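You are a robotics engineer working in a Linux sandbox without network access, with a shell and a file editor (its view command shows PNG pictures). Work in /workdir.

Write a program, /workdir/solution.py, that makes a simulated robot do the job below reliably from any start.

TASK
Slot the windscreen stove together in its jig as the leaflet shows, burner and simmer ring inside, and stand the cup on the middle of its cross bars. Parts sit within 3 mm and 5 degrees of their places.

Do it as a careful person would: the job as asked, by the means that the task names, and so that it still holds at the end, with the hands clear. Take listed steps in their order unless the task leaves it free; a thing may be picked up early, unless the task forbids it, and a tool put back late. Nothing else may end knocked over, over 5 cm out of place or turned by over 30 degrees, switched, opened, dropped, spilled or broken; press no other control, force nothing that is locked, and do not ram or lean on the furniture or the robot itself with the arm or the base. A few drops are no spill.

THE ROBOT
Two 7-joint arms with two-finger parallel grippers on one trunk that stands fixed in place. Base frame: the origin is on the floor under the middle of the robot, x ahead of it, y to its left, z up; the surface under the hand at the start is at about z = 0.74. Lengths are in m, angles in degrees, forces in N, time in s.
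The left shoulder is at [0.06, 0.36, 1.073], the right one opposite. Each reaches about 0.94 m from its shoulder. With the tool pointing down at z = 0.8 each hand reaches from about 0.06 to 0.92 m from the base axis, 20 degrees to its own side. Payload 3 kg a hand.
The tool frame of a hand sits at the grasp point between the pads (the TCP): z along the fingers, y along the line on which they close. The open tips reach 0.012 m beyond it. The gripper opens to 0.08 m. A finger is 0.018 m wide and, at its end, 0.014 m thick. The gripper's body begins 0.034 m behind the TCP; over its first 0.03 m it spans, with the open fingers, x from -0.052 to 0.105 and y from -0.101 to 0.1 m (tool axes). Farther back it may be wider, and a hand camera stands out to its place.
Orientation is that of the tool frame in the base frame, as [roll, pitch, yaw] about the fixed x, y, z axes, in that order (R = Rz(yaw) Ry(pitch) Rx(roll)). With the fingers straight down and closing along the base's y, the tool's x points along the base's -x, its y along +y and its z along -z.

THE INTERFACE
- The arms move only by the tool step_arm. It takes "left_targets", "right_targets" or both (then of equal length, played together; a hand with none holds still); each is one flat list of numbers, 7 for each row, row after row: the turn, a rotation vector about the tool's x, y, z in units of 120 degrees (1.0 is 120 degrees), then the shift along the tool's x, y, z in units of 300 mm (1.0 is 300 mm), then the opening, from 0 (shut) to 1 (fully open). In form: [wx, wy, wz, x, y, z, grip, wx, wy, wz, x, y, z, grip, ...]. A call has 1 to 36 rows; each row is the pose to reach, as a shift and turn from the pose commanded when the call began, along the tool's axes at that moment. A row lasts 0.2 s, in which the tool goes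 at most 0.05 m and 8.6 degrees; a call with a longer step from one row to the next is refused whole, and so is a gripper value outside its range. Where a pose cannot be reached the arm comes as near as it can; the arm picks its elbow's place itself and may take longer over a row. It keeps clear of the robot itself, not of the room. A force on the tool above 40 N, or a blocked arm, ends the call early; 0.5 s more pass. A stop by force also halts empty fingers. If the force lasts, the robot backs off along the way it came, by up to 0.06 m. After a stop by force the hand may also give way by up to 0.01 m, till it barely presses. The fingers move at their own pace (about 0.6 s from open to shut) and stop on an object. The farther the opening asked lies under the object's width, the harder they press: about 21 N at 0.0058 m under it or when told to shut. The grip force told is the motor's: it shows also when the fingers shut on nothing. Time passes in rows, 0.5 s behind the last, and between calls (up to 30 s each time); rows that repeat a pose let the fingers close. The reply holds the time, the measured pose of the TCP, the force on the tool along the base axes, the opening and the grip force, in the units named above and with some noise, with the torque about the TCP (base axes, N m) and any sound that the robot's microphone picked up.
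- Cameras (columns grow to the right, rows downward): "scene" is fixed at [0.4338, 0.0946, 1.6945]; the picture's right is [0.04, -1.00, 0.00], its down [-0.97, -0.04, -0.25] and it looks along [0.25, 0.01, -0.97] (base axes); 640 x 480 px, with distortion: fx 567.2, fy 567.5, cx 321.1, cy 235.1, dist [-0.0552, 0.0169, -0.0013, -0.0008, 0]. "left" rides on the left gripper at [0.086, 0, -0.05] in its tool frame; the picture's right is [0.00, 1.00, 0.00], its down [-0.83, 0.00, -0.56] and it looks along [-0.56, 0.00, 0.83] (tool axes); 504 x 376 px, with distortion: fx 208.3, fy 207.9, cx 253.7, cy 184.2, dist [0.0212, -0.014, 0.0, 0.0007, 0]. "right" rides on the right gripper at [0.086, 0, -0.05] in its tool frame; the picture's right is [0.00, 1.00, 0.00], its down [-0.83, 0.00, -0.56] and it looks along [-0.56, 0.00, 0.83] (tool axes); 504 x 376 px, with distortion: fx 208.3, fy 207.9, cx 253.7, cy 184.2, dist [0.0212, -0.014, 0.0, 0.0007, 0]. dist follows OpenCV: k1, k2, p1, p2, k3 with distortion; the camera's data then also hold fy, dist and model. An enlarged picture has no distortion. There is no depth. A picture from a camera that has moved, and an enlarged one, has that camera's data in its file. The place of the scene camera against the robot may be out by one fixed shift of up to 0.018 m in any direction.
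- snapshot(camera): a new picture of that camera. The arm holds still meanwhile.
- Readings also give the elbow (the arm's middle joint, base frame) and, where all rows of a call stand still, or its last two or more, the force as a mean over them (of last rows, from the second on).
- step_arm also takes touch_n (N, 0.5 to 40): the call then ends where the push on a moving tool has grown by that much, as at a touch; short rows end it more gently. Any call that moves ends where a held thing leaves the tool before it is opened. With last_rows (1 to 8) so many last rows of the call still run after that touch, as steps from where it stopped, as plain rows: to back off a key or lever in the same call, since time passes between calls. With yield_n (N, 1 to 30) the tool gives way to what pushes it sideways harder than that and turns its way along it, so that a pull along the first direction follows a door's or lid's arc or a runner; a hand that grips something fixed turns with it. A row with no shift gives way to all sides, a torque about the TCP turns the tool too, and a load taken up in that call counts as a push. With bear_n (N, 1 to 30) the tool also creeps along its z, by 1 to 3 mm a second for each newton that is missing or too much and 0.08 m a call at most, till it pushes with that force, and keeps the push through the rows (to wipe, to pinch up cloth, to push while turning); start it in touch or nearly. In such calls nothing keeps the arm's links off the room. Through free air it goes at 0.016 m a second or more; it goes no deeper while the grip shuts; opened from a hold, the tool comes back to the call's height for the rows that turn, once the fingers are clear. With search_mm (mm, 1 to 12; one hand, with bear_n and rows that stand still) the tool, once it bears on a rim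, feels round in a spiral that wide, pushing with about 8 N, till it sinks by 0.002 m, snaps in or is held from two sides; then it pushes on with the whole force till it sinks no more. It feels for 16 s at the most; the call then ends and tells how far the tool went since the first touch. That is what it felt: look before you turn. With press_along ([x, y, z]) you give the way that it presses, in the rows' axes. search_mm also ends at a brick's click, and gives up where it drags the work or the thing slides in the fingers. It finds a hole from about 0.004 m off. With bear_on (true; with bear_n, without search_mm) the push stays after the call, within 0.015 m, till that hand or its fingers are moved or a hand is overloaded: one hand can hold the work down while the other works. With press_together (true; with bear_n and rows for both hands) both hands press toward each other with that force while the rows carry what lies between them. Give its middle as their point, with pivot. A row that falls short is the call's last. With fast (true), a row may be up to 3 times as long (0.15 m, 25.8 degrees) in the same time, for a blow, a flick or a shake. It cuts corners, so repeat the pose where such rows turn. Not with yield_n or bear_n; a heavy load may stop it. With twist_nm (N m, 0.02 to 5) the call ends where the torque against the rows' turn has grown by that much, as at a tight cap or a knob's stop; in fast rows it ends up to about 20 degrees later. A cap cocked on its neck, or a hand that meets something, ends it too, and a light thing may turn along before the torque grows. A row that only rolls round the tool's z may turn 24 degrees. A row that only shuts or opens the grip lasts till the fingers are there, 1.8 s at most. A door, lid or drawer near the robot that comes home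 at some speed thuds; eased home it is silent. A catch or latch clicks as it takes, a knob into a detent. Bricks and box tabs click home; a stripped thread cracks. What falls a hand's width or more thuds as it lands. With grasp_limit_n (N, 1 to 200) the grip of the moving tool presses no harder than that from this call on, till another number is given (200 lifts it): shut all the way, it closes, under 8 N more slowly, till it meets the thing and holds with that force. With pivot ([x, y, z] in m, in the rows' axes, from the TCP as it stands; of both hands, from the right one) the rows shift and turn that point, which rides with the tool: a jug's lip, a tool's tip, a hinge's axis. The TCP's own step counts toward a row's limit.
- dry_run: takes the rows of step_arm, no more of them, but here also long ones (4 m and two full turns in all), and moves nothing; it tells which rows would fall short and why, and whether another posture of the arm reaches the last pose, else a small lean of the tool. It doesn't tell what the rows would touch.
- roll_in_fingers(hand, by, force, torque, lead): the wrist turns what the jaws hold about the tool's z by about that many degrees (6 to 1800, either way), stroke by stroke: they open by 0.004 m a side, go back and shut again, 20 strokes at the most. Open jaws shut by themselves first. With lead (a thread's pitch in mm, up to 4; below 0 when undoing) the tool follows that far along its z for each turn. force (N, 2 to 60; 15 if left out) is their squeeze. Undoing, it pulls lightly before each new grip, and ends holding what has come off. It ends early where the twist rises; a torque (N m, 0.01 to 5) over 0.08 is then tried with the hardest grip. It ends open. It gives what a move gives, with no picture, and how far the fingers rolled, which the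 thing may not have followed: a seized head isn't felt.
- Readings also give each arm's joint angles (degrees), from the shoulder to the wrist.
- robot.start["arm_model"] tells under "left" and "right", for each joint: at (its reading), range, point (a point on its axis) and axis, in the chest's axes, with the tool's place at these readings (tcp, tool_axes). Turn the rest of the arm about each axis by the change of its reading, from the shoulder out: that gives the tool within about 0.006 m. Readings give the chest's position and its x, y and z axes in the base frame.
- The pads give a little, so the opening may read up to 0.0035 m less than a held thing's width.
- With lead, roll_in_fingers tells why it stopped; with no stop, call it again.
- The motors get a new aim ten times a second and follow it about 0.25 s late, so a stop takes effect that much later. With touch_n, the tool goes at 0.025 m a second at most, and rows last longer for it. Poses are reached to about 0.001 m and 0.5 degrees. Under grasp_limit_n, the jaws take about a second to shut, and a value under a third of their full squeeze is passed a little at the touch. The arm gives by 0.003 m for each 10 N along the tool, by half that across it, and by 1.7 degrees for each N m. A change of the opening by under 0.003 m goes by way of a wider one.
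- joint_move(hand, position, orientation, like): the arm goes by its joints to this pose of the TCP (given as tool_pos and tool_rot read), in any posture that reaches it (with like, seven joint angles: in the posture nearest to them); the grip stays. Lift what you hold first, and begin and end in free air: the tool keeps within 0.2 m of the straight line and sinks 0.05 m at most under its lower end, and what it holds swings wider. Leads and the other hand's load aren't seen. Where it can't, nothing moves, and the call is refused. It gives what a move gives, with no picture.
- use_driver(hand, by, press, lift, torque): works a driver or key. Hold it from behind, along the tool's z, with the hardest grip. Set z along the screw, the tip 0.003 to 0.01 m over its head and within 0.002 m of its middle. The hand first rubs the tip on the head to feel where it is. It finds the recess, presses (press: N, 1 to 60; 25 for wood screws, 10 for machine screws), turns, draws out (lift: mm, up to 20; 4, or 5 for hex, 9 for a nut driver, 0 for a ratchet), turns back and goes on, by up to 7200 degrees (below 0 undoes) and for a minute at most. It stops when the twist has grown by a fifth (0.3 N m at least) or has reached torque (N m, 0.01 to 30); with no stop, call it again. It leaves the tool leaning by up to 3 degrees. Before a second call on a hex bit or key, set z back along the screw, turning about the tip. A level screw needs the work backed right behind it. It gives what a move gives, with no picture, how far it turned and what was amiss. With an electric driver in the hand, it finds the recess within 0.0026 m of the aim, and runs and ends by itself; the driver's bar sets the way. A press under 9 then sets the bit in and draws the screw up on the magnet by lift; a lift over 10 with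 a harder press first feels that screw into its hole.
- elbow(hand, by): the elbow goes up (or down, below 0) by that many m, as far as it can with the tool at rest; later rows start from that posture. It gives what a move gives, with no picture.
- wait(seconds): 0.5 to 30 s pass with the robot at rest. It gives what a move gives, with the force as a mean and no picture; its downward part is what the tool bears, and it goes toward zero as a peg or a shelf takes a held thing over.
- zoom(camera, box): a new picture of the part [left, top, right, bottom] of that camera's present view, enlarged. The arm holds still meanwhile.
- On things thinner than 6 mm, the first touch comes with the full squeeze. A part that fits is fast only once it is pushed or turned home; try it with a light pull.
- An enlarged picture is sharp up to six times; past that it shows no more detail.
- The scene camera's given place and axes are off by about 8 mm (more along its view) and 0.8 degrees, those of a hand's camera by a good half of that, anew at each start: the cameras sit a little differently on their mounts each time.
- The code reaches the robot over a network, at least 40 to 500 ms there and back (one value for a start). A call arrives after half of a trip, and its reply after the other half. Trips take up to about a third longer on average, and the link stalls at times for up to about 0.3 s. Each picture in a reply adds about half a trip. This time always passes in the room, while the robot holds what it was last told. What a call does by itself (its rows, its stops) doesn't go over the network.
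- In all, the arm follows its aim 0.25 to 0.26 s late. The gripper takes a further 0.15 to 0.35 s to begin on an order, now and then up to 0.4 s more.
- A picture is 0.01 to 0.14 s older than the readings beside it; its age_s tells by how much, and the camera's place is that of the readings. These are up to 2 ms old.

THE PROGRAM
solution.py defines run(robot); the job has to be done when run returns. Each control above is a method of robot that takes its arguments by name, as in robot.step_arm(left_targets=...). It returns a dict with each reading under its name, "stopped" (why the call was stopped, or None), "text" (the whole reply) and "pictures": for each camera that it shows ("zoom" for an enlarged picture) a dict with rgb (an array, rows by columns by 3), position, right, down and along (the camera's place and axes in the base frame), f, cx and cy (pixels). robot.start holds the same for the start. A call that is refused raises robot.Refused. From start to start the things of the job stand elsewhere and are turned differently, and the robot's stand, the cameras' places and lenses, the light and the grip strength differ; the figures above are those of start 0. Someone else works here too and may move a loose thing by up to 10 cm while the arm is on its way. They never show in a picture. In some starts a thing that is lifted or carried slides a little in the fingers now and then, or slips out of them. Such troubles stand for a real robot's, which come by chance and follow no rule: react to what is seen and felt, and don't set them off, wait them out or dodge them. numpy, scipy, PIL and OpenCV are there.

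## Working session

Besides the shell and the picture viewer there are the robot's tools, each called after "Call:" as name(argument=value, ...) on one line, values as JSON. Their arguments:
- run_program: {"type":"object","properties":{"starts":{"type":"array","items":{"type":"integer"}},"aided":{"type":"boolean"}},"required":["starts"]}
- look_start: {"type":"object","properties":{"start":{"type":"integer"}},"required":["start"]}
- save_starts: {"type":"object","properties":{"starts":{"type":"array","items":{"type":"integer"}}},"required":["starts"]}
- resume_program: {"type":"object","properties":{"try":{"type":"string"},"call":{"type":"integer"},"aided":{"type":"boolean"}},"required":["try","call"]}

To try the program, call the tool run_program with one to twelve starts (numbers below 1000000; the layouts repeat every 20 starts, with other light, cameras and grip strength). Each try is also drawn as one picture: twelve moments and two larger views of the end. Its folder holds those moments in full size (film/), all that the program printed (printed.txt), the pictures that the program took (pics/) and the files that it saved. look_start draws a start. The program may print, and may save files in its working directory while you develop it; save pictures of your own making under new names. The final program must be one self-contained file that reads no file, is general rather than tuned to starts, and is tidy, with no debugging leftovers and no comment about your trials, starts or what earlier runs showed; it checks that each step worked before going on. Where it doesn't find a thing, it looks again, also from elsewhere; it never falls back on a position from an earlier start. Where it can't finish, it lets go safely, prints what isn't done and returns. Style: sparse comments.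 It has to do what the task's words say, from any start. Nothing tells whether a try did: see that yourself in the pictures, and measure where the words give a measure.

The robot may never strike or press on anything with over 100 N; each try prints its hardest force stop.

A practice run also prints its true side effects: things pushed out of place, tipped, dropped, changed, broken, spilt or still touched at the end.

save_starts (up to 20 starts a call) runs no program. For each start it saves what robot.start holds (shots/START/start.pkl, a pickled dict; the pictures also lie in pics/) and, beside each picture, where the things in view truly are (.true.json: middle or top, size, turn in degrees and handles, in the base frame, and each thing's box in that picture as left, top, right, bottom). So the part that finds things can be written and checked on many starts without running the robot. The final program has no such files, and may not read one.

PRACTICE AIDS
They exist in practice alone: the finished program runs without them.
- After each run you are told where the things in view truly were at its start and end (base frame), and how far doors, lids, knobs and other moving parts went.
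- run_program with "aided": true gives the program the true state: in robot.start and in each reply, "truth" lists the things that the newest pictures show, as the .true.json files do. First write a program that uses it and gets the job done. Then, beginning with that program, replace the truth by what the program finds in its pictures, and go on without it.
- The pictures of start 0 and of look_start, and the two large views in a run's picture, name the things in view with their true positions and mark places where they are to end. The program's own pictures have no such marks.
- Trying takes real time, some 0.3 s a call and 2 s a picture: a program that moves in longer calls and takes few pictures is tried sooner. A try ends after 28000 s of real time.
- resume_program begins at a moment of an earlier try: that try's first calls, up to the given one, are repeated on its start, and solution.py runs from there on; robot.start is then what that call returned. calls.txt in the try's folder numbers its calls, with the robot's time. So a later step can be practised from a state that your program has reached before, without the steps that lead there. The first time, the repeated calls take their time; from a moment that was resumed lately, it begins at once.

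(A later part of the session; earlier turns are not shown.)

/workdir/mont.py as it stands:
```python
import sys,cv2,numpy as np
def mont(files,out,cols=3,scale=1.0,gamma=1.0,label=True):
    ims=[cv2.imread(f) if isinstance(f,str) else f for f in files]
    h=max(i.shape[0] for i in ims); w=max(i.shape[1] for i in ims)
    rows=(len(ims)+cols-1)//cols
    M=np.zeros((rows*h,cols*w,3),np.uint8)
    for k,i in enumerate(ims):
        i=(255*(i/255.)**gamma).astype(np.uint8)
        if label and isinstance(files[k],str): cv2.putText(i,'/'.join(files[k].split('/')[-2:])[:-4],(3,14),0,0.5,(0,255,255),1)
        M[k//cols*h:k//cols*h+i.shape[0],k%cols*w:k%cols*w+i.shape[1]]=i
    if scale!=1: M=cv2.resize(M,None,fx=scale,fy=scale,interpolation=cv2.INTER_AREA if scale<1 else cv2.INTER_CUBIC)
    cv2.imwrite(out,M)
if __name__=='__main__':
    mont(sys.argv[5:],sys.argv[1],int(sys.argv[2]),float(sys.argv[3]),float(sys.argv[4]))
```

Call:
run_program(starts=[104,105,106,107,108,109,110,111,112,113,114,115])

```text
start 104: the program ran to its end; ended at 427 s after 272 calls; force stops 0; side effects: none; picture: runs/040_start104/film.png
truly, at the start (base frame, m): blue jet burner middle [0.829, -0.151, 0.767], turned 100.0 degrees; brass simmer ring middle [0.668, 0.235, 0.746], turned 106.0 degrees; silver side wall middle [0.755, 0.011, 0.784], turned 0.0 degrees; silver side wall middle [0.755, 0.061, 0.784], turned 0.0 degrees; black end wall middle [0.755, 0.109, 0.784], turned 0.0 degrees; black end wall middle [0.755, -0.231, 0.784], turned 0.0 degrees; brass cross bar middle [0.755, -0.28, 0.764], turned 0.0 degrees; red cross bar middle [0.755, -0.33, 0.764], turned 0.0 degrees; orange banded cup middle [0.739, -0.429, 0.771], turned 128.0 degrees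; red lead middle [0.634, 0.31, 0.743]; stove floor plate middle [0.695, -0.11, 0.76], turned -90.0 degrees; red plug middle [0.752, 0.28, 0.746], turned -90.0 degrees; slot stove project board middle [0.695, -0.11, 0.752], turned -90.0 degrees; red plug middle [0.752, 0.34, 0.746], turned -90.0 degrees; grey lead middle [0.634, 0.45, 0.742]; grey plug middle [0.751, 0.42, 0.745], turned -90.0 degrees
truly, at the end (base frame, m): blue jet burner middle [0.696, -0.111, 0.77], turned 144.0 degrees; brass simmer ring middle [0.696, -0.111, 0.781], turned 123.0 degrees; silver side wall middle [0.695, -0.156, 0.787], turned 0.0 degrees; silver side wall middle [0.695, -0.064, 0.787], turned 0.0 degrees; black end wall middle [0.649, -0.11, 0.787], turned -90.0 degrees; black end wall middle [0.741, -0.11, 0.787], turned 90.0 degrees; brass cross bar middle [0.695, -0.11, 0.819], turned 90.0 degrees; red cross bar middle [0.695, -0.11, 0.819], turned 0.0 degrees; orange banded cup middle [0.694, -0.11, 0.862], turned 144.0 degrees; grey lead middle [0.634, 0.45, 0.742]; red lead middle [0.634, 0.31, 0.743]

start 105: the program ran to its end; ended at 794 s after 486 calls; force stops 0; side effects: none; picture: runs/040_start105/film.png
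truly, at the start (base frame, m): blue jet burner middle [0.632, 0.12, 0.767], turned 86.0 degrees; brass simmer ring middle [0.601, 0.214, 0.757], turned 116.0 degrees; silver side wall middle [0.805, 0.161, 0.784], turned 0.0 degrees; silver side wall middle [0.805, 0.211, 0.784], turned 0.0 degrees; black end wall middle [0.805, 0.259, 0.784], turned 0.0 degrees; black end wall middle [0.805, -0.081, 0.784], turned 0.0 degrees; brass cross bar middle [0.805, -0.13, 0.764], turned 0.0 degrees; red cross bar middle [0.805, -0.18, 0.764], turned 0.0 degrees; orange banded cup middle [0.782, -0.273, 0.771], turned -83.0 degrees; red lead middle [0.684, 0.46, 0.743]; stove floor plate middle [0.745, 0.04, 0.76], turned -90.0 degrees; slot stove project board middle [0.745, 0.04, 0.752], turned -90.0 degrees; red plug middle [0.802, 0.43, 0.746], turned -90.0 degrees; red plug middle [0.802, 0.49, 0.746], turned -90.0 degrees; grey lead middle [0.684, 0.6, 0.742]
truly, at the end (base frame, m): blue jet burner middle [0.746, 0.039, 0.77], turned 2.0 degrees; brass simmer ring middle [0.747, 0.039, 0.781], turned 44.0 degrees; silver side wall middle [0.745, -0.006, 0.787], turned 0.0 degrees; silver side wall middle [0.745, 0.086, 0.787], turned 0.0 degrees; black end wall middle [0.791, 0.04, 0.787], turned -90.0 degrees; black end wall middle [0.699, 0.04, 0.787], turned -90.0 degrees; brass cross bar middle [0.745, 0.04, 0.819], turned 90.0 degrees; red cross bar middle [0.745, 0.04, 0.819], turned 0.0 degrees; orange banded cup middle [0.744, 0.038, 0.862], turned -95.0 degrees

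start 106: the program ran to its end; ended at 458 s after 260 calls; force stops 0; side effects: none; picture: runs/040_start106/film.png
truly, at the start (base frame, m): blue jet burner middle [0.472, -0.147, 0.755], turned -173.0 degrees; brass simmer ring middle [0.765, -0.045, 0.758], turned 129.0 degrees; silver side wall middle [0.705, 0.061, 0.784], turned 0.0 degrees; silver side wall middle [0.705, 0.111, 0.784], turned 0.0 degrees; black end wall middle [0.705, 0.159, 0.784], turned 0.0 degrees; black end wall middle [0.705, -0.181, 0.784], turned 0.0 degrees; brass cross bar middle [0.705, -0.23, 0.764], turned 0.0 degrees; red cross bar middle [0.705, -0.28, 0.764], turned 0.0 degrees; orange banded cup middle [0.491, -0.037, 0.78], turned -134.0 degrees; red lead middle [0.584, 0.36, 0.743]; stove floor plate middle [0.645, -0.06, 0.76], turned -90.0 degrees; red plug middle [0.702, 0.33, 0.746], turned -90.0 degrees; slot stove project board middle [0.645, -0.06, 0.752], turned -90.0 degrees; red plug middle [0.702, 0.39, 0.746], turned -90.0 degrees; grey plug middle [0.701, 0.47, 0.745], turned -90.0 degrees; grey lead middle [0.584, 0.5, 0.742]
truly, at the end (base frame, m): blue jet burner middle [0.645, -0.06, 0.77], turned -125.0 degrees; brass simmer ring middle [0.646, -0.06, 0.781], turned 156.0 degrees; silver side wall middle [0.645, -0.106, 0.787], turned 0.0 degrees; silver side wall middle [0.645, -0.014, 0.787], turned 0.0 degrees; black end wall middle [0.598, -0.059, 0.787], turned -90.0 degrees; black end wall middle [0.69, -0.059, 0.787], turned 90.0 degrees; brass cross bar middle [0.645, -0.06, 0.819], turned 90.0 degrees; red cross bar middle [0.645, -0.059, 0.819], turned 0.0 degrees; orange banded cup middle [0.645, -0.059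, 0.862], turned -158.0 degrees; grey lead middle [0.584, 0.5, 0.742]; red lead middle [0.584, 0.36, 0.743]

start 107: the program ran to its end; ended at 617 s after 369 calls; force stops 0; side effects: none; picture: runs/040_start107/film.png
truly, at the start (base frame, m): blue jet burner middle [0.728, 0.352, 0.755], turned 66.0 degrees; brass simmer ring middle [0.451, -0.013, 0.746], turned -54.0 degrees; silver side wall middle [0.705, 0.161, 0.784], turned 0.0 degrees; silver side wall middle [0.705, 0.211, 0.784], turned 0.0 degrees; black end wall middle [0.705, 0.259, 0.784], turned 0.0 degrees; black end wall middle [0.705, -0.081, 0.784], turned 0.0 degrees; brass cross bar middle [0.705, -0.13, 0.764], turned 0.0 degrees; red cross bar middle [0.705, -0.18, 0.764], turned 0.0 degrees; orange banded cup middle [0.472, 0.143, 0.776], turned 58.0 degrees; red lead middle [0.584, 0.46, 0.743]; stove floor plate middle [0.645, 0.04, 0.76], turned -90.0 degrees; red plug middle [0.702, 0.43, 0.746], turned -90.0 degrees; slot stove project board middle [0.645, 0.04, 0.752], turned -90.0 degrees; red plug middle [0.702, 0.49, 0.746], turned -90.0 degrees; grey lead middle [0.584, 0.6, 0.742]; grey plug middle [0.701, 0.57, 0.745], turned -90.0 degrees
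truly, at the end (base frame, m): blue jet burner middle [0.645, 0.039, 0.77], turned 78.0 degrees; brass simmer ring middle [0.644, 0.039, 0.781], turned -7.0 degrees; silver side wall middle [0.645, -0.006, 0.787], turned 0.0 degrees; silver side wall middle [0.645, 0.086, 0.787], turned 0.0 degrees; black end wall middle [0.691, 0.04, 0.787], turned -90.0 degrees; black end wall middle [0.599, 0.04, 0.787], turned 90.0 degrees; brass cross bar middle [0.645, 0.04, 0.819], turned 90.0 degrees; red cross bar middle [0.645, 0.04, 0.819], turned 0.0 degrees; orange banded cup middle [0.645, 0.04, 0.862], turned 54.0 degrees; red lead middle [0.584, 0.46, 0.743]; grey lead middle [0.584, 0.6, 0.742]

start 108: the program ran to its end; ended at 412 s after 254 calls; force stops 0; side effects: none; picture: runs/040_start108/film.png
truly, at the start (base frame, m): blue jet burner middle [0.768, -0.041, 0.767], turned 122.0 degrees; brass simmer ring middle [0.52, -0.119, 0.758], turned 103.0 degrees; silver side wall middle [0.705, 0.061, 0.784], turned 0.0 degrees; silver side wall middle [0.705, 0.111, 0.784], turned 0.0 degrees; black end wall middle [0.705, 0.159, 0.784], turned 0.0 degrees; black end wall middle [0.705, -0.181, 0.784], turned 0.0 degrees; brass cross bar middle [0.705, -0.23, 0.764], turned 0.0 degrees; red cross bar middle [0.705, -0.28, 0.764], turned 0.0 degrees; orange banded cup middle [0.598, 0.127, 0.783], turned 95.0 degrees; red lead middle [0.584, 0.36, 0.743]; red plug middle [0.702, 0.33, 0.746], turned -90.0 degrees; stove floor plate middle [0.645, -0.06, 0.76], turned -90.0 degrees; slot stove project board middle [0.645, -0.06, 0.752], turned -90.0 degrees; red plug middle [0.702, 0.39, 0.746], turned -90.0 degrees; grey plug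 middle [0.701, 0.47, 0.745], turned -90.0 degrees; grey lead middle [0.584, 0.5, 0.742]
truly, at the end (base frame, m): blue jet burner middle [0.645, -0.06, 0.77], turned 143.0 degrees; brass simmer ring middle [0.645, -0.059, 0.781], turned 114.0 degrees; silver side wall middle [0.645, -0.106, 0.787], turned 0.0 degrees; silver side wall middle [0.645, -0.014, 0.787], turned 0.0 degrees; black end wall middle [0.599, -0.06, 0.787], turned -90.0 degrees; black end wall middle [0.691, -0.06, 0.787], turned 90.0 degrees; brass cross bar middle [0.645, -0.06, 0.819], turned 90.0 degrees; red cross bar middle [0.645, -0.06, 0.819], turned 0.0 degrees; orange banded cup middle [0.644, -0.06, 0.862], turned 64.0 degrees; grey lead middle [0.584, 0.5, 0.742]; red lead middle [0.584, 0.36, 0.743]

start 109: the program ran to its end; ended at 496 s after 262 calls; force stops 0; side effects: none; picture: runs/040_start109/film.png
truly, at the start (base frame, m): blue jet burner middle [0.775, 0.012, 0.767], turned -89.0 degrees; brass simmer ring middle [0.576, 0.413, 0.748], turned 129.0 degrees; silver side wall middle [0.705, 0.161, 0.784], turned 0.0 degrees; silver side wall middle [0.705, 0.211, 0.784], turned 0.0 degrees; black end wall middle [0.705, 0.259, 0.784], turned 0.0 degrees; black end wall middle [0.705, -0.081, 0.784], turned 0.0 degrees; brass cross bar middle [0.705, -0.13, 0.764], turned 0.0 degrees; red cross bar middle [0.705, -0.18, 0.764], turned 0.0 degrees; orange banded cup middle [0.475, -0.008, 0.771], turned 49.0 degrees; red lead middle [0.584, 0.46, 0.743]; red plug middle [0.702, 0.43, 0.746], turned -90.0 degrees; red plug middle [0.702, 0.49, 0.746], turned -90.0 degrees; grey plug middle [0.701, 0.57, 0.745], turned -90.0 degrees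; stove floor plate middle [0.645, 0.04, 0.76], turned -90.0 degrees; grey lead middle [0.584, 0.6, 0.742]; slot stove project board middle [0.645, 0.04, 0.752], turned -90.0 degrees
truly, at the end (base frame, m): blue jet burner middle [0.646, 0.041, 0.77], turned -131.0 degrees; brass simmer ring middle [0.646, 0.041, 0.781], turned 148.0 degrees; silver side wall middle [0.646, -0.006, 0.787], turned 0.0 degrees; silver side wall middle [0.645, 0.086, 0.787], turned 0.0 degrees; black end wall middle [0.691, 0.04, 0.787], turned -90.0 degrees; black end wall middle [0.599, 0.041, 0.787], turned 90.0 degrees; brass cross bar middle [0.646, 0.041, 0.819], turned 90.0 degrees; red cross bar middle [0.646, 0.041, 0.819], turned 0.0 degrees; orange banded cup middle [0.646, 0.041, 0.862], turned 54.0 degrees; red lead middle [0.584, 0.46, 0.743]; grey lead middle [0.584, 0.6, 0.742]

start 110: the program ran to its end; ended at 490 s after 297 calls; force stops 0; side effects: none; picture: runs/040_start110/film.png
truly, at the start (base frame, m): blue jet burner middle [0.525, 0.116, 0.767], turned 150.0 degrees; brass simmer ring middle [0.55, 0.293, 0.758], turned -76.0 degrees; silver side wall middle [0.705, 0.161, 0.784], turned 0.0 degrees; silver side wall middle [0.705, 0.211, 0.784], turned 0.0 degrees; black end wall middle [0.705, 0.259, 0.784], turned 0.0 degrees; black end wall middle [0.705, -0.081, 0.784], turned 0.0 degrees; brass cross bar middle [0.705, -0.13, 0.764], turned 0.0 degrees; red cross bar middle [0.705, -0.18, 0.764], turned 0.0 degrees; orange banded cup middle [0.526, -0.116, 0.783], turned -115.0 degrees; red lead middle [0.584, 0.46, 0.743]; stove floor plate middle [0.645, 0.04, 0.76], turned -90.0 degrees; slot stove project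 board middle [0.645, 0.04, 0.752], turned -90.0 degrees; red plug middle [0.702, 0.43, 0.746], turned -90.0 degrees; red plug middle [0.702, 0.49, 0.746], turned -90.0 degrees
truly, at the end (base frame, m): blue jet burner middle [0.646, 0.04, 0.77], turned 130.0 degrees; brass simmer ring middle [0.645, 0.041, 0.781], turned -132.0 degrees; silver side wall middle [0.645, -0.006, 0.787], turned 0.0 degrees; silver side wall middle [0.645, 0.086, 0.787], turned 0.0 degrees; black end wall middle [0.69, 0.04, 0.787], turned -90.0 degrees; black end wall middle [0.599, 0.04, 0.787], turned 90.0 degrees; brass cross bar middle [0.645, 0.04, 0.819], turned 90.0 degrees; red cross bar middle [0.645, 0.04, 0.819], turned 180.0 degrees; orange banded cup middle [0.644, 0.04, 0.862], turned -100.0 degrees; red lead middle [0.584, 0.46, 0.743]; grey lead middle [0.584, 0.6, 0.742]

start 111: the program ran to its end; ended at 385 s after 240 calls; force stops 0; side effects: none; picture: runs/040_start111/film.png
truly, at the start (base frame, m): blue jet burner middle [0.79, 0.264, 0.763], turned 82.0 degrees; brass simmer ring middle [0.648, 0.269, 0.753], turned -19.0 degrees; silver side wall middle [0.755, 0.111, 0.784], turned 0.0 degrees; silver side wall middle [0.755, 0.161, 0.784], turned 0.0 degrees; black end wall middle [0.755, 0.209, 0.784], turned 0.0 degrees; black end wall middle [0.755, -0.131, 0.784], turned 0.0 degrees; brass cross bar middle [0.755, -0.18, 0.764], turned 0.0 degrees; red cross bar middle [0.755, -0.23, 0.764], turned 0.0 degrees; orange banded cup middle [0.633, 0.104, 0.783], turned 20.0 degrees; red lead middle [0.634, 0.41, 0.743]; red plug middle [0.752, 0.38, 0.746], turned -90.0 degrees; grey lead middle [0.634, 0.55, 0.742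]; stove floor plate middle [0.695, -0.01, 0.76], turned -90.0 degrees; slot stove project board middle [0.695, -0.01, 0.752], turned -90.0 degrees; red plug middle [0.752, 0.44, 0.746], turned -90.0 degrees; grey plug middle [0.751, 0.52, 0.745], turned -90.0 degrees
truly, at the end (base frame, m): blue jet burner middle [0.695, -0.009, 0.77], turned 57.0 degrees; brass simmer ring middle [0.695, -0.009, 0.781], turned 2.0 degrees; silver side wall middle [0.695, -0.056, 0.787], turned 0.0 degrees; silver side wall middle [0.694, 0.036, 0.787], turned 0.0 degrees; black end wall middle [0.649, -0.009, 0.787], turned -90.0 degrees; black end wall middle [0.741, -0.009, 0.787], turned 90.0 degrees; brass cross bar middle [0.694, -0.01, 0.819], turned 90.0 degrees; red cross bar middle [0.694, -0.01, 0.819], turned 0.0 degrees; orange banded cup middle [0.695, -0.01, 0.862], turned 37.0 degrees; red lead middle [0.634, 0.41, 0.743]; grey lead middle [0.634, 0.55, 0.742]

start 112: the program ran to its end; ended at 393 s after 264 calls; force stops 0; side effects: none; picture: runs/040_start112/film.png
truly, at the start (base frame, m): blue jet burner middle [0.526, 0.277, 0.767], turned -6.0 degrees; brass simmer ring middle [0.53, 0.016, 0.758], turned 92.0 degrees; silver side wall middle [0.705, 0.211, 0.784], turned 0.0 degrees; silver side wall middle [0.705, 0.261, 0.784], turned 0.0 degrees; black end wall middle [0.705, 0.309, 0.784], turned 0.0 degrees; black end wall middle [0.705, -0.031, 0.784], turned 0.0 degrees; brass cross bar middle [0.705, -0.08, 0.764], turned 0.0 degrees; red cross bar middle [0.705, -0.13, 0.764], turned 0.0 degrees; orange banded cup middle [0.65, -0.196, 0.777], turned -27.0 degrees; red lead middle [0.584, 0.51, 0.743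]; red plug middle [0.702, 0.48, 0.746], turned -90.0 degrees; red plug middle [0.702, 0.54, 0.746], turned -90.0 degrees; stove floor plate middle [0.645, 0.09, 0.76], turned -90.0 degrees; slot stove project board middle [0.645, 0.09, 0.752], turned -90.0 degrees; grey lead middle [0.584, 0.65, 0.742]; grey plug middle [0.701, 0.62, 0.745], turned -90.0 degrees
truly, at the end (base frame, m): blue jet burner middle [0.645, 0.09, 0.77], turned -44.0 degrees; brass simmer ring middle [0.646, 0.09, 0.781], turned 137.0 degrees; silver side wall middle [0.645, 0.044, 0.787], turned 0.0 degrees; silver side wall middle [0.645, 0.136, 0.787], turned 0.0 degrees; black end wall middle [0.691, 0.091, 0.787], turned -90.0 degrees; black end wall middle [0.599, 0.091, 0.787], turned 90.0 degrees; brass cross bar middle [0.645, 0.091, 0.819], turned 90.0 degrees; red cross bar middle [0.645, 0.091, 0.819], turned 0.0 degrees; orange banded cup middle [0.645, 0.091, 0.862], turned -30.0 degrees; red lead middle [0.584, 0.51, 0.743]; grey lead middle [0.584, 0.65, 0.742]

start 113: the program ran to its end; ended at 370 s after 251 calls; force stops 0; side effects: none; picture: runs/040_start113/film.png
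truly, at the start (base frame, m): blue jet burner middle [0.478, 0.018, 0.755], turned 46.0 degrees; brass simmer ring middle [0.699, 0.298, 0.746], turned 113.0 degrees; silver side wall middle [0.705, 0.111, 0.784], turned 0.0 degrees; silver side wall middle [0.705, 0.161, 0.784], turned 0.0 degrees; black end wall middle [0.705, 0.209, 0.784], turned 0.0 degrees; black end wall middle [0.705, -0.131, 0.784], turned 0.0 degrees; brass cross bar middle [0.705, -0.18, 0.764], turned 0.0 degrees; red cross bar middle [0.705, -0.23, 0.764], turned 0.0 degrees; orange banded cup middle [0.541, -0.186, 0.783], turned 89.0 degrees; red plug middle [0.702, 0.38, 0.746], turned -90.0 degrees; red lead middle [0.584, 0.41, 0.743]; red plug middle [0.702, 0.44, 0.746], turned -90.0 degrees; grey plug middle [0.701, 0.52, 0.745], turned -90.0 degrees; stove floor plate middle [0.645, -0.01, 0.76], turned -90.0 degrees; grey lead middle [0.584, 0.55, 0.742]; slot stove project board middle [0.645, -0.01, 0.752], turned -90.0 degrees
truly, at the end (base frame, m): blue jet burner middle [0.645, -0.01, 0.77], turned -10.0 degrees; brass simmer ring middle [0.645, -0.009, 0.781], turned 159.0 degrees; silver side wall middle [0.646, -0.056, 0.787], turned 0.0 degrees; silver side wall middle [0.645, 0.036, 0.787], turned 0.0 degrees; black end wall middle [0.599, -0.01, 0.787], turned -90.0 degrees; black end wall middle [0.691, -0.01, 0.787], turned 90.0 degrees; brass cross bar middle [0.645, -0.01, 0.819], turned 90.0 degrees; red cross bar middle [0.645, -0.01, 0.819], turned 0.0 degrees; orange banded cup middle [0.645, -0.01, 0.862], turned 100.0 degrees; red lead middle [0.584, 0.41, 0.743]; grey lead middle [0.584, 0.55, 0.742]

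start 114: the program ran to its end; ended at 420 s after 271 calls; force stops 0; side effects: none; picture: runs/040_start114/film.png
truly, at the start (base frame, m): blue jet burner middle [0.567, 0.062, 0.755], turned 54.0 degrees; brass simmer ring middle [0.667, 0.052, 0.758], turned -95.0 degrees; silver side wall middle [0.805, 0.061, 0.784], turned 0.0 degrees; silver side wall middle [0.805, 0.111, 0.784], turned 0.0 degrees; black end wall middle [0.805, 0.159, 0.784], turned 0.0 degrees; black end wall middle [0.805, -0.181, 0.784], turned 0.0 degrees; brass cross bar middle [0.805, -0.23, 0.764], turned 0.0 degrees; red cross bar middle [0.805, -0.28, 0.764], turned 0.0 degrees; orange banded cup middle [0.686, -0.22, 0.783], turned 126.0 degrees; red lead middle [0.684, 0.36, 0.743]; red plug middle [0.802, 0.33, 0.746], turned -90.0 degrees; stove floor plate middle [0.745, -0.06, 0.76], turned -90.0 degrees; slot stove project board middle [0.745, -0.06, 0.752], turned -90.0 degrees
truly, at the end (base frame, m): blue jet burner middle [0.746, -0.06, 0.77], turned 84.0 degrees; brass simmer ring middle [0.746, -0.06, 0.781], turned -106.0 degrees; silver side wall middle [0.745, -0.106, 0.787], turned 0.0 degrees; silver side wall middle [0.745, -0.014, 0.787], turned 0.0 degrees; black end wall middle [0.699, -0.06, 0.787], turned -90.0 degrees; black end wall middle [0.791, -0.061, 0.787], turned 90.0 degrees; brass cross bar middle [0.744, -0.06, 0.819], turned 90.0 degrees; red cross bar middle [0.745, -0.06, 0.819], turned 0.0 degrees; orange banded cup middle [0.745, -0.06, 0.862], turned 109.0 degrees

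start 115: the program ran to its end; ended at 496 s after 265 calls; force stops 0; side effects: none; picture: runs/040_start115/film.png
truly, at the start (base frame, m): blue jet burner middle [0.696, 0.241, 0.755], turned -19.0 degrees; brass simmer ring middle [0.613, 0.076, 0.758], turned 151.0 degrees; silver side wall middle [0.805, 0.061, 0.784], turned 0.0 degrees; silver side wall middle [0.805, 0.111, 0.784], turned 0.0 degrees; black end wall middle [0.805, 0.159, 0.784], turned 0.0 degrees; black end wall middle [0.805, -0.181, 0.784], turned 0.0 degrees; brass cross bar middle [0.805, -0.23, 0.764], turned 0.0 degrees; red cross bar middle [0.805, -0.28, 0.764], turned 0.0 degrees; orange banded cup middle [0.699, -0.198, 0.783], turned -172.0 degrees; red lead middle [0.684, 0.36, 0.743]; red plug middle [0.802, 0.33, 0.746], turned -90.0 degrees; stove floor plate middle [0.745, -0.06, 0.76], turned -90.0 degrees; slot stove project board middle [0.745, -0.06, 0.752], turned -90.0 degrees; red plug middle [0.802, 0.39, 0.746], turned -90.0 degrees; grey lead middle [0.684, 0.5, 0.742]; grey plug middle [0.801, 0.47, 0.745], turned -90.0 degrees
truly, at the end (base frame, m): blue jet burner middle [0.745, -0.059, 0.77], turned 9.0 degrees; brass simmer ring middle [0.745, -0.058, 0.781], turned 129.0 degrees; silver side wall middle [0.745, -0.105, 0.787], turned 0.0 degrees; silver side wall middle [0.745, -0.013, 0.787], turned 0.0 degrees; black end wall middle [0.699, -0.059, 0.787], turned -90.0 degrees; black end wall middle [0.791, -0.059, 0.787], turned 90.0 degrees; brass cross bar middle [0.745, -0.059, 0.819], turned 90.0 degrees; red cross bar middle [0.745, -0.06, 0.819], turned 0.0 degrees; orange banded cup middle [0.745, -0.061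, 0.862], turned 164.0 degrees
```

```bash
cd /workdir && cmp solution.py good_v5.py && cat setb.py && cat around.py && python3 setb.py 040; cat runs/040_start10[57]/printed.txt
```

```text
import glob, json, sys, re, numpy as np
for d in sorted(sum((glob.glob(f'runs/{k}_start*') for k in sys.argv[1:]), [])):
    z = {int(f.split('/')[-1][:-10]): json.load(open(f)) for f in glob.glob(d + '/pics/*_zoom.json')}
    pos = lambda j: np.array(j.get('position') or j['camera']['position'])
    home = [n for n, j in z.items() if pos(j)[0] < 0.33 and abs(pos(j)[1]) > 0.4 and pos(j)[2] > 1.08]
    calls = ''.join('.' if l.split()[3] == 'step_arm' else l.split()[3][0] for l in open(d + '/calls.txt') if l.split()[0].isdigit())
    print(d[5:], 'recoveries at', [n for n in sorted(home) if n + 1 in home], 'second looks', calls.count('zzzz'), 'calls', len(calls))
import sys, glob
from mont import mont
files = []
for spec in sys.argv[1:]:
    run, n = spec.split(':'); n = int(n)
    z = sorted((int(f.split('/')[-1][:-9]), f) for f in glob.glob(f'runs/{run}/pics/*_zoom.png'))
    i = [k for k, _ in z].index(n)
    row = [f for _, f in z[i - 3:i + 4]]
    files += row + [row[-1]] * (7 - len(row))
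import cv2
ims = []
for f in files:
    im = cv2.imread(f); cv2.putText(im, f.split('/')[1][9:] + ' ' + f.split('/')[-1][:3], (3, 34), 0, 1.2, (0, 255, 255), 2); ims.append(im)
mont(ims, 'tmp/m.png', 7, 0.42, 0.75)
040_start104 recoveries at [] second looks 1 calls 272
040_start105 recoveries at [61, 283, 379] second looks 10 calls 486
040_start106 recoveries at [] second looks 1 calls 260
040_start107 recoveries at [206] second looks 5 calls 369
040_start108 recoveries at [] second looks 0 calls 254
040_start109 recoveries at [54] second looks 0 calls 262
040_start110 recoveries at [258] second looks 0 calls 297
040_start111 recoveries at [] second looks 0 calls 240
040_start112 recoveries at [] second looks 0 calls 264
040_start113 recoveries at [] second looks 1 calls 251
040_start114 recoveries at [] second looks 0 calls 271
040_start115 recoveries at [] second looks 1 calls 265
```

View /workdir/runs/040_start105/film.png

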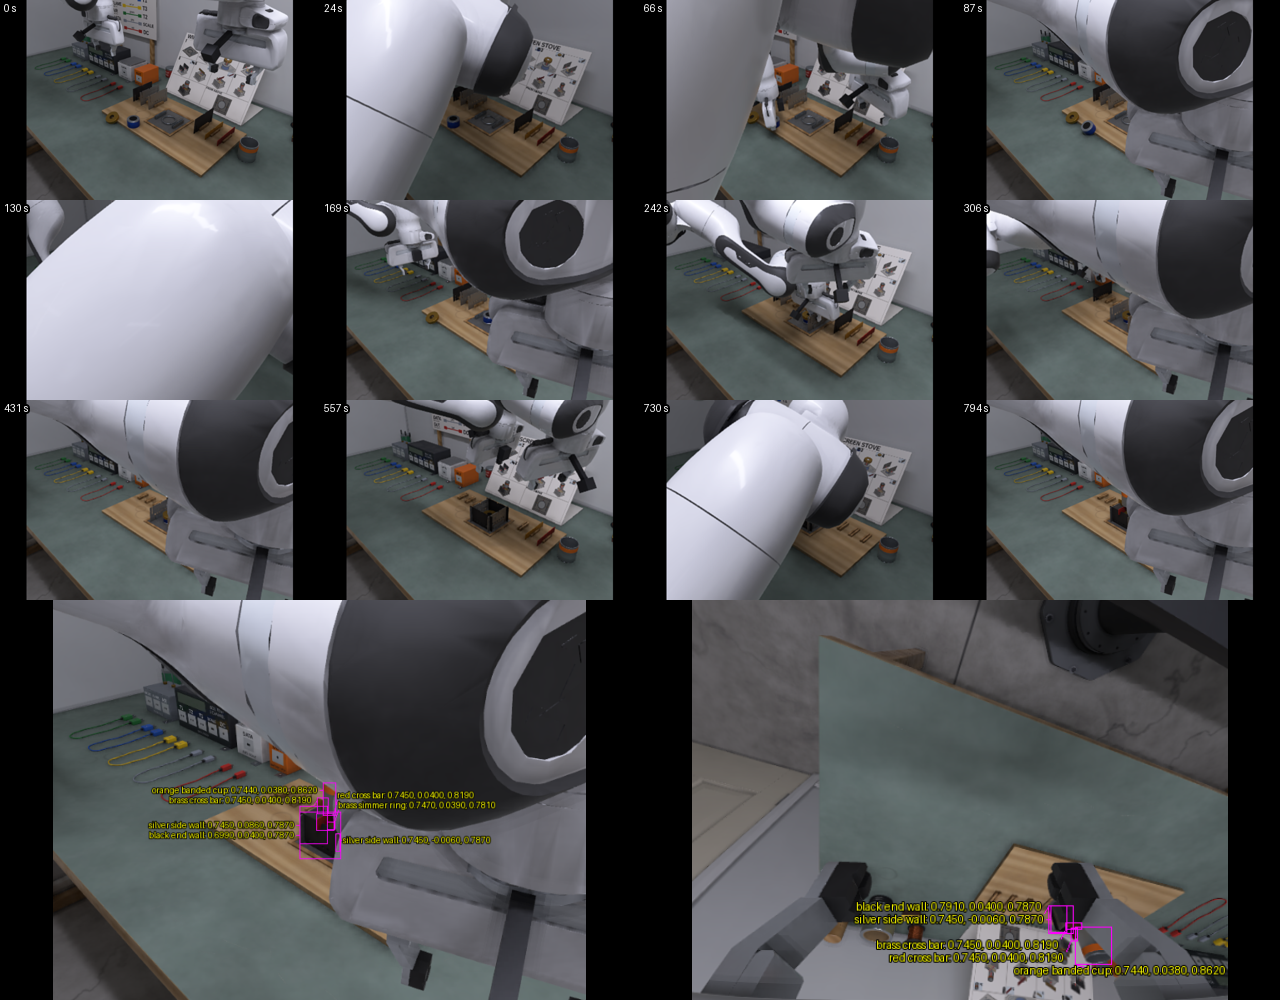

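```bash
cd /workdir && python3 around.py 040_start105:61 040_start105:283 040_start105:379 040_start107:206 040_start109:54 040_start110:258; ls runs/040_start105; sed -n 1,12p runs/040_start105/calls.txt | cut -c1-200
```

```text
calls.txt
film
film.png
pics
printed.txt
solution.py
1 2.7 s step_arm
2 5.1 s step_arm
3 5.2 s zoom
4 8.0 s step_arm
5 8.1 s zoom
6 11.8 s step_arm
7 11.9 s zoom
8 14.7 s step_arm
9 14.8 s zoom
10 17.4 s step_arm
11 21.2 s step_arm
12 21.3 s zoom
```

View /workdir/tmp/m.png

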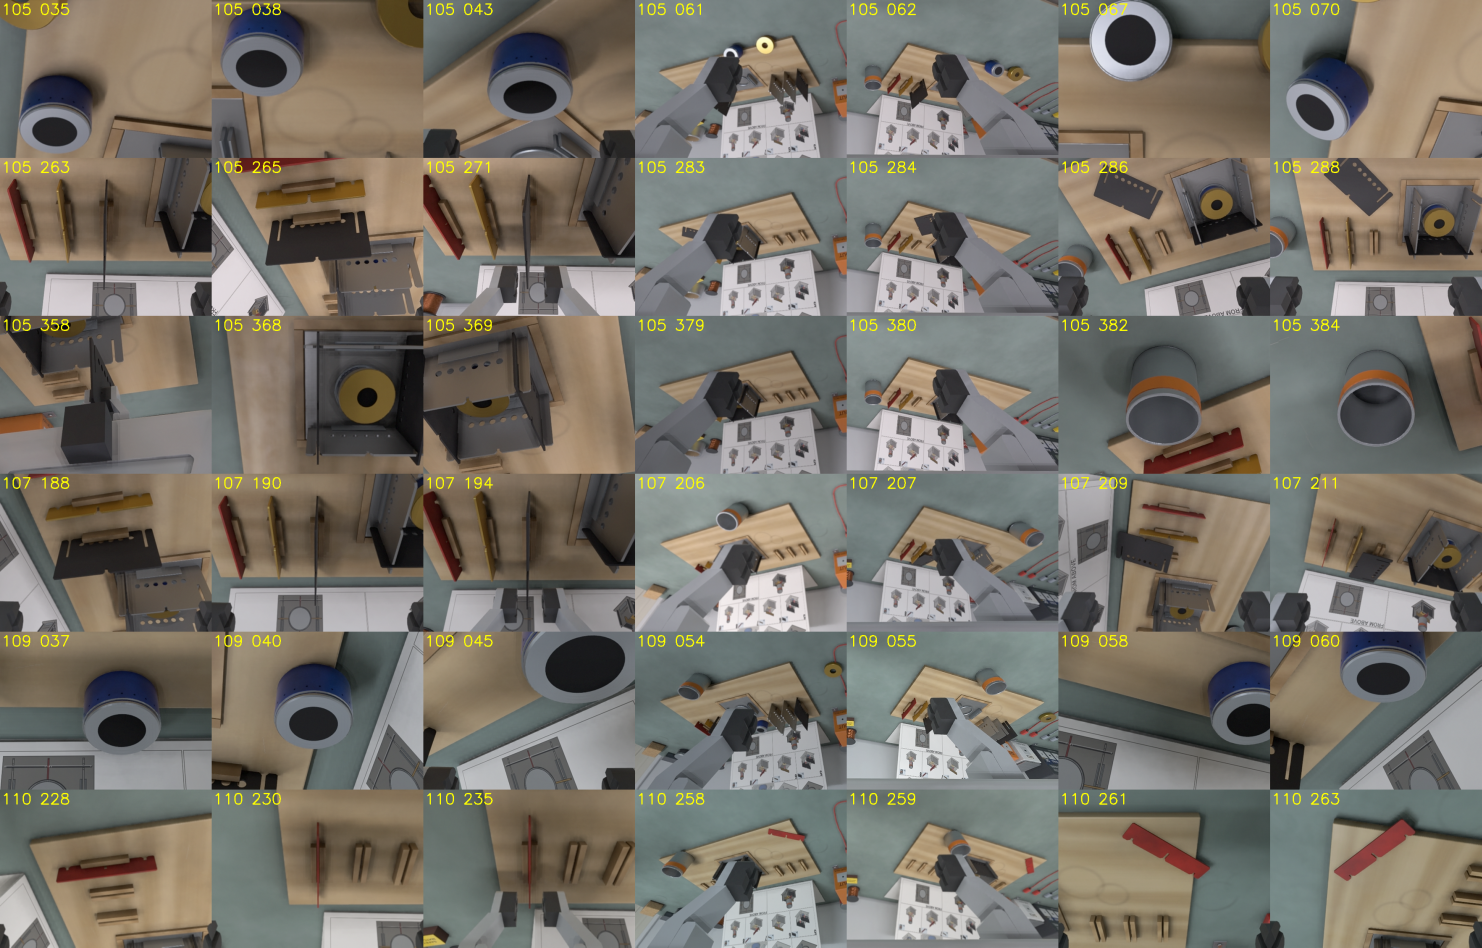

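```bash
cd /workdir && cat shim.py; sed -n 233,260p runs/040_start110/calls.txt | cut -c1-160 | tr '\n' ';'; echo; tail -45 runs/040_start105/calls.txt | tr '\n' ';'
```

```text
# ================================================================ dev shim
import pickle, time, traceback, sys, os, zlib
np.set_printoptions(precision=2, suppress=True, linewidth=220)
_LOG = open('log.txt', 'w'); _S = dict(n=0, fit=0, job=None, depth=0, t0=time.time(), search=0, drops={})
def log(*a):
    print(f"[{_S['n']:3d}]" + ' ' * _S['depth'], *a, file=_LOG, flush=True)
def _f(v): return '[' + ' '.join(f'{x:.1f}' for x in v) + ']'
def _rel(T):
    j = _S['job']; B = j.board if j and j.board is not None else np.eye(4)
    return _f(untwist(inv(B) @ T) / MM_DEG)
def _relp(p):
    return _f(apply(inv(_S['job'].board), p) / MM)
_call = Link.call
def _call2(self, name, **kw):
    r = _call(self, name, **kw); _S['n'] += 1
    if 'bear_n' in kw: log('BEAR', r['text'][:300].replace('\n', ' | '))
    if name == 'step_arm':
        side = 'left' if 'left_targets' in kw else 'right'
        opts = {k: v for k, v in kw.items() if 'targets' not in k}
        if r['stopped'] or (opts and np.linalg.norm(r[side + '_ft_force']) > 2.5) or 'sound' in r['text'] or 'short' in r['text']:
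            extra = [l for l in r['text'].split('\n') if not any(l.startswith(p) for p in ('left_', 'right_', 'chest', 't:', 'left joints', 'right joints'))]
            extra = [e.replace('the force on the tool changed by as much as was asked; the commanded pose now lies on the row\'s line, as far along as the tool got', 'touch') for e in extra]
            log(name, side, len(kw[side + '_targets']) // 7, opts, 'F', r[side + '_ft_force'], 'w', r[side + '_width'], 't', r['t'], extra)
    if name == 'joint_move': log('JOINT_MOVE', kw['hand'], r['stopped'], r[kw['hand'] + '_joint angles'], r['t'])
    if name == 'dry_run' and 'short' in r['text']: log('dry', r['text'][:250])
    if 'truth' in r:
        for t in r['truth']:
            if 'tilt' in t and _S['n'] == 1: _S.setdefault('seen', set()).add((t['name'], tuple(t['centre']), t['tilt']))
            if 'tilt' in t and any(k in t['name'] for k in ('burner', 'ring', 'wall', 'bar', 'cup', 'floor')) and _S['n'] > 1:
                key = (t['name'], tuple(t['centre']), t['tilt'])
                if key not in _S.setdefault('seen', set()):
                    _S['seen'].add(key); log('   TRUTH', t['name'], _relp(t['centre']) if _S['job'].board is not None else t['centre'], t['tilt'], t['yaw'])
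    return r
Link.call = _call2
def _dump(views):
    return [dict(rgb=v.rgb, T=v.T, f=v.f, c=v.c, dist=v.dist, tool=getattr(v, 'tool', None), side=getattr(getattr(v, 'arm', None), 'side', None),
                 hands=[([(b.lo, b.hi) for b in s], T) for s, T in v.hands]) for v in views]
_fit = Fit.__init__
def _fit2(self, views, solids, start, sigma, about=None, others=()):
    _fit(self, views, solids, start, sigma, about, others)
    if sys._getframe(1).f_code.co_name == 'both_views': return
    q = sys._getframe(1).f_code.co_qualname
    _S['fit'] += 1; k = _S['fit']; who = q.split('.')[1 if '.' in q else 0]
    ims = []; per = []
    for v in views:
        im = cv2.resize(v.rgb[..., ::-1], None, fx=1.5, fy=1.5, interpolation=cv2.INTER_CUBIC)
        im = (255 * (im / 255.) ** 0.75).astype(np.uint8)
        for view, uv, normal, J, W in self.linearise():
            if view is v:
                G = v.profiles(uv, normal, 4)
                pk = G[:, 1:-1] * (G[:, 1:-1] >= G[:, :-2]) * (G[:, 1:-1] > G[:, 2:])
                good = pk[:, 5:10].max(1) > self.FAINT; per.append(f'{(good * W).sum() / max(W.sum(), 1e-9):.2f}/{len(W)}')
                for p, g in zip(uv, good):
                    cv2.circle(im, tuple(np.round((p * 1.5 + .25) * 16).astype(int)), 14, (0, 255, 0) if g else (0, 0, 255), -1, cv2.LINE_AA, 4)
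        cv2.putText(im, f'{k} {who} {self.score:.2f}', (3, 16), 0, 0.6, (0, 255, 255), 2); ims.append(im)
    cv2.imwrite(f'f{k:03d}.jpg', np.hstack(ims), [cv2.IMWRITE_JPEG_QUALITY, 80])
    j = _S['job']; part = next((i for i, p in enumerate(j.kit) if p.solids is solids), None)
    if _S.get('views') is not views:
        _S['views'] = views
        pickle.dump(dict(views=_dump(views), start=start, sigma=sigma, about=about, T=self.T, who=who, board=j.board,
                         part=part, poses=[p.pose for p in j.kit]), open(f'f{k:03d}.pkl', 'wb'))
    if who not in ('calibrate', 'follow_slide') or who == 'follow_slide' and self.score > .6 or who == 'calibrate' and self.score < 0.65:
        log(f'fit{k} {who} {self.score:.2f} m{self.merit:.0f}', *per, 'd', _f(self.x * self.sigma / MM_DEG), 'mid',
            _rel(self.T @ shift(*j.kit[part].middle)) if part is not None else _rel(self.T))
Fit.__init__ = _fit2
_search = search
def search(part, pool, views, things, backdrop=()):
    t = time.process_time(); r = _search(part, pool, views, things, backdrop); j = _S['job']; _S['search'] += 1
    pickle.dump(dict(views=_dump(views), board=j.board, part=j.kit.index(part), poses=[p.pose for p in j.kit], centre=pool[:, :3, 3].mean(0), n=len(pool), found=r),
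                open(f"s{_S['search']:03d}.pkl", 'wb'))
    log('search', _S['search'], part.name, len(pool), f'{time.process_time() - t:.1f}s')
    return r
def _wrap(cls, name, show=None, enter=True, args=None):
    f = getattr(cls, name)
    def g(self, *a, **k):
        if enter: log(name, *[x.name for x in a if isinstance(x, Part)], *(args(self, *a) if args else ()), 't', self.link.readings['t'], 'real', round(time.time() - _S['t0']))
        _S['depth'] += enter
        try: r = f(self, *a, **k)
        except Trouble as e:
            if not hasattr(e, 'told'): e.told = 1; log('TROUBLE', e, [a.width for a in self.arms])
            raise
        finally: _S['depth'] -= enter
        if show: log(name, '->', show(self, r, *a))
        return r
    setattr(cls, name, g)
for _n in ('build_in', 'set_aside', 'recover', 'hand_over', 'drag', 'lay_down'): _wrap(Job, _n)
_wrap(Job, 'study', lambda s, r, p, *a: r is not None and _rel(r @ shift(*p.middle)), args=lambda s, p, c, r, e=(): (_relp(c), r, len(e)))
_wrap(Job, 'calibrate', lambda s, r: (r, _f(untwist(s.board) / MM_DEG)), False)
def _grasp(g, p, pose):
    T = g.tools[0]; W = pose @ T
    return f"{g.arm.side} h{g.arm.coordinates(W)[0][5]:.0f} lean {between(-Z, W[:3, 2]):.0f} span {g.span / MM:.0f} n{len(g.tools)} tip {_f((apply(T, [0, 0, TIP]) - Z * p.height) / MM)} z {_f(T[:3, 2])} cost {g.cost:.1f} room {g.room / MM:.0f}"
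_wrap(Job, 'choose', lambda s, g, p, goal, *a: g and _grasp(g, p, p.pose), False)
_wrap(Job, 'lower', lambda s, r, arm, place, *a: f'gap {r / MM:.2f} off {_f(untwist(inv(place) @ arm.pose @ arm.held) / MM_DEG)}', False)
_wrap(Job, 'grip', lambda s, r, arm, *a: f'{arm.side} width {arm.width / MM:.1f} of {arm.span / MM:.1f}', False)
_wrap(Job, 'suits', lambda s, r, arm, *a: r is not None, False)
_settle = Arm.settle
def _settle2(self, target, *a, **k):
    n = _S['n']; _settle(self, target, *a, **k)
    if _S['n'] - n > 1: log('settle', _S['n'] - n, _f(untwist(inv(target) @ self.pose) / MM_DEG))
Arm.settle = _settle2
_init = Job.__init__
def _init2(self, robot):
    _S['job'] = self; _init(self, robot)
    rng = np.random.default_rng(zlib.crc32(repr((robot.start['left_tool_pos'], DROP_SEED)).encode()))
    _S['drops'] = {self.kit[k].name: rng.uniform(0, 1) for k in rng.choice(DROP_FROM, DROPS, replace=False)}
    log('drops', _S['drops'])
    for k in DRAGS: self.kit[k].misses = 3
Job.__init__ = _init2
_home = Arm.go_home
def _home2(self):
    n = _S['n']; _home(self)
    if _S['n'] > n: log('home', self.side, self.reading('joint angles'))
Arm.go_home = _home2
_carry = Job.carry
def _carry2(self, arm, target):
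    share = _S['drops'].pop(arm.load.name, None)
    if share is None: return _carry(self, arm, target)
    if DROP_FAR > 1: share = (0.72 + 0.28 * share) / DROP_FAR
    level = max(target[2, 3], BOARD_Z + 0.076 + 0.03 + arm.load.height)
    stops = [lifted(arm.aim, level), lifted(target, level)]
    arm.make_room(stops); poses = arm.path(stops, 0.035)
    arm.play(poses[:max(2, int(share * DROP_FAR * len(poses)))])
    log('FORCED DROP', arm.load.name, 'at', _rel(arm.pose))
    arm.set_opening(arm.span + 0.012); arm.set_opening(0)
    raise Trouble('forced drop')
Job.carry = _carry2
_recover = Job.recover
def _recover2(self, *a):
    if time.time() - _S['t0'] > 1500: raise RuntimeError('time cap')
    return _recover(self, *a)
Job.recover = _recover2
_wrap(Job, 'follow_board', lambda s, r: _f(untwist(s.board) / MM_DEG), False)
def _rng(self): return np.random.default_rng(zlib.crc32(repr((self.link.robot.start['left_tool_pos'], DROP_SEED)).encode()))
_let_go = Job.let_go
def _let_go2(self, arm, *a):
    if SLIDES and arm.load is self.kit[4] and not _S.get('off'):
        rng = _rng(self); s = rng.choice([-1, 1]); a_, b_ = rng.permutation([4 * s, rng.choice([4, 4, 0, -4]) * s])
        _S['off'] = (a_, b_); c = (arm.pose @ arm.held)[:3, 3]
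        M = shift(*self.board[:3, 0] * (a_ + b_) / 2 * MM) @ turned_about(c, turn(Z, np.degrees((a_ - b_) / 92)))
        log('FORCED SLIDE', a_, b_); arm.move(M @ arm.aim, step=0.001)
    return _let_go(self, arm, *a)
Job.let_go = _let_go2
_wrap(Job, 'follow_slide', lambda s, r, p: _rel(p.pose @ shift(*p.middle)), False)
_lower = Job.lower
def _lower2(self, arm, *a):
    log('entry', arm.load.name, _f(self.entry(arm.load) / MM_DEG)); return _lower(self, arm, *a)
Job.lower = _lower2
_inspect = Job.inspect
def _inspect2(self, part):
    r = _inspect(self, part)
    if SLIDES and part is self.kit[4] and not _S.get('slid'):
        _S['slid'] = r = True
        for p, x in zip(self.kit[2:4], _S['off']): p.pose = self.board @ shift(-x * MM) @ p.goal
    return r
Job.inspect = _inspect2
_fetch = Job.fetch
def _fetch2(self, part, goal):
    arm = _fetch(self, part, goal)
    if SLIDES and part is self.kit[7] and not _S.get('pushed'):
        _S['pushed'] = self.shaken = True; rng = np.random.default_rng(zlib.crc32(repr(self.link.robot.start['left_tool_pos']).encode()))
        d = rng.uniform(-1, 1, 6) * [14, 14, 0, 0, 0, 2.5]; M = self.board @ twist(d * MM_DEG) @ inv(self.board)
        log('FAKED PUSH', _f(d), 'from', _f(untwist(self.board) / MM_DEG)); self.board = M @ self.board; goal[:] = M @ goal
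        for p in self.kit:
            if p.pose is not None and np.all(np.abs(apply(inv(self.board), p.centre))[:2] < BOARD.hi[:2]): p.pose = M @ p.pose
    return arm
Job.fetch = _fetch2
_run = run
def run(robot):
    try: _run(robot)
    except Exception: log(traceback.format_exc()); print(traceback.format_exc()[-600:])
    j = _S['job']; log('END real', round(time.time() - _S['t0']), 'sim', j.link.readings['t'], 'setbacks', j.setbacks, [p.name for p in j.kit if not p.placed])
233 389.1 s step_arm;234 390.8 s step_arm;235 392.3 s dry_run;236 399.2 s step_arm;237 399.3 s dry_run;238 402.2 s step_arm;239 402.3 s zoom;240 402.5 s zoom;241 404.1 s step_arm;242 407.3 s step_arm;243 408.4 s step_arm;244 409.8 s step_arm;245 411.1 s step_arm;246 412.9 s step_arm;247 413.8 s step_arm;248 416.6 s step_arm;249 422.1 s joint_move;250 422.3 s dry_run;251 424.7 s step_arm;252 424.9 s dry_run;253 427.4 s step_arm;254 427.5 s zoom;255 427.7 s zoom;256 429.3 s step_arm;257 434.2 s step_arm;258 435.4 s step_arm;259 437.1 s step_arm;260 438.9 s step_arm;
442 727.3 s zoom;443 727.5 s zoom;444 728.6 s step_arm;445 729.6 s step_arm;446 730.7 s step_arm;447 735.3 s step_arm;448 736.7 s step_arm;449 738.3 s step_arm;450 740.0 s step_arm;451 740.1 s zoom;452 740.3 s zoom;453 743.1 s step_arm;454 743.2 s zoom;455 746.4 s step_arm;456 746.5 s zoom;457 747.3 s dry_run;458 751.7 s step_arm;459 752.7 s step_arm;460 752.8 s zoom;461 756.1 s step_arm;462 758.4 s step_arm;463 760.0 s step_arm;464 760.2 s dry_run;465 764.1 s step_arm;466 764.2 s zoom;467 764.3 s zoom;468 764.6 s zoom;469 764.8 s zoom;470 766.5 s step_arm;471 767.5 s step_arm;472 770.1 s step_arm;473 771.5 s step_arm;474 773.1 s step_arm;475 774.1 s step_arm;476 774.2 s zoom;477 774.4 s zoom;478 775.5 s step_arm;479 777.5 s step_arm;480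 778.3 s step_arm;481 781.1 s step_arm;482 782.1 s step_arm;483 783.9 s step_arm;484 784.7 s step_arm;485 788.5 s step_arm;486 794.0 s joint_move;
```

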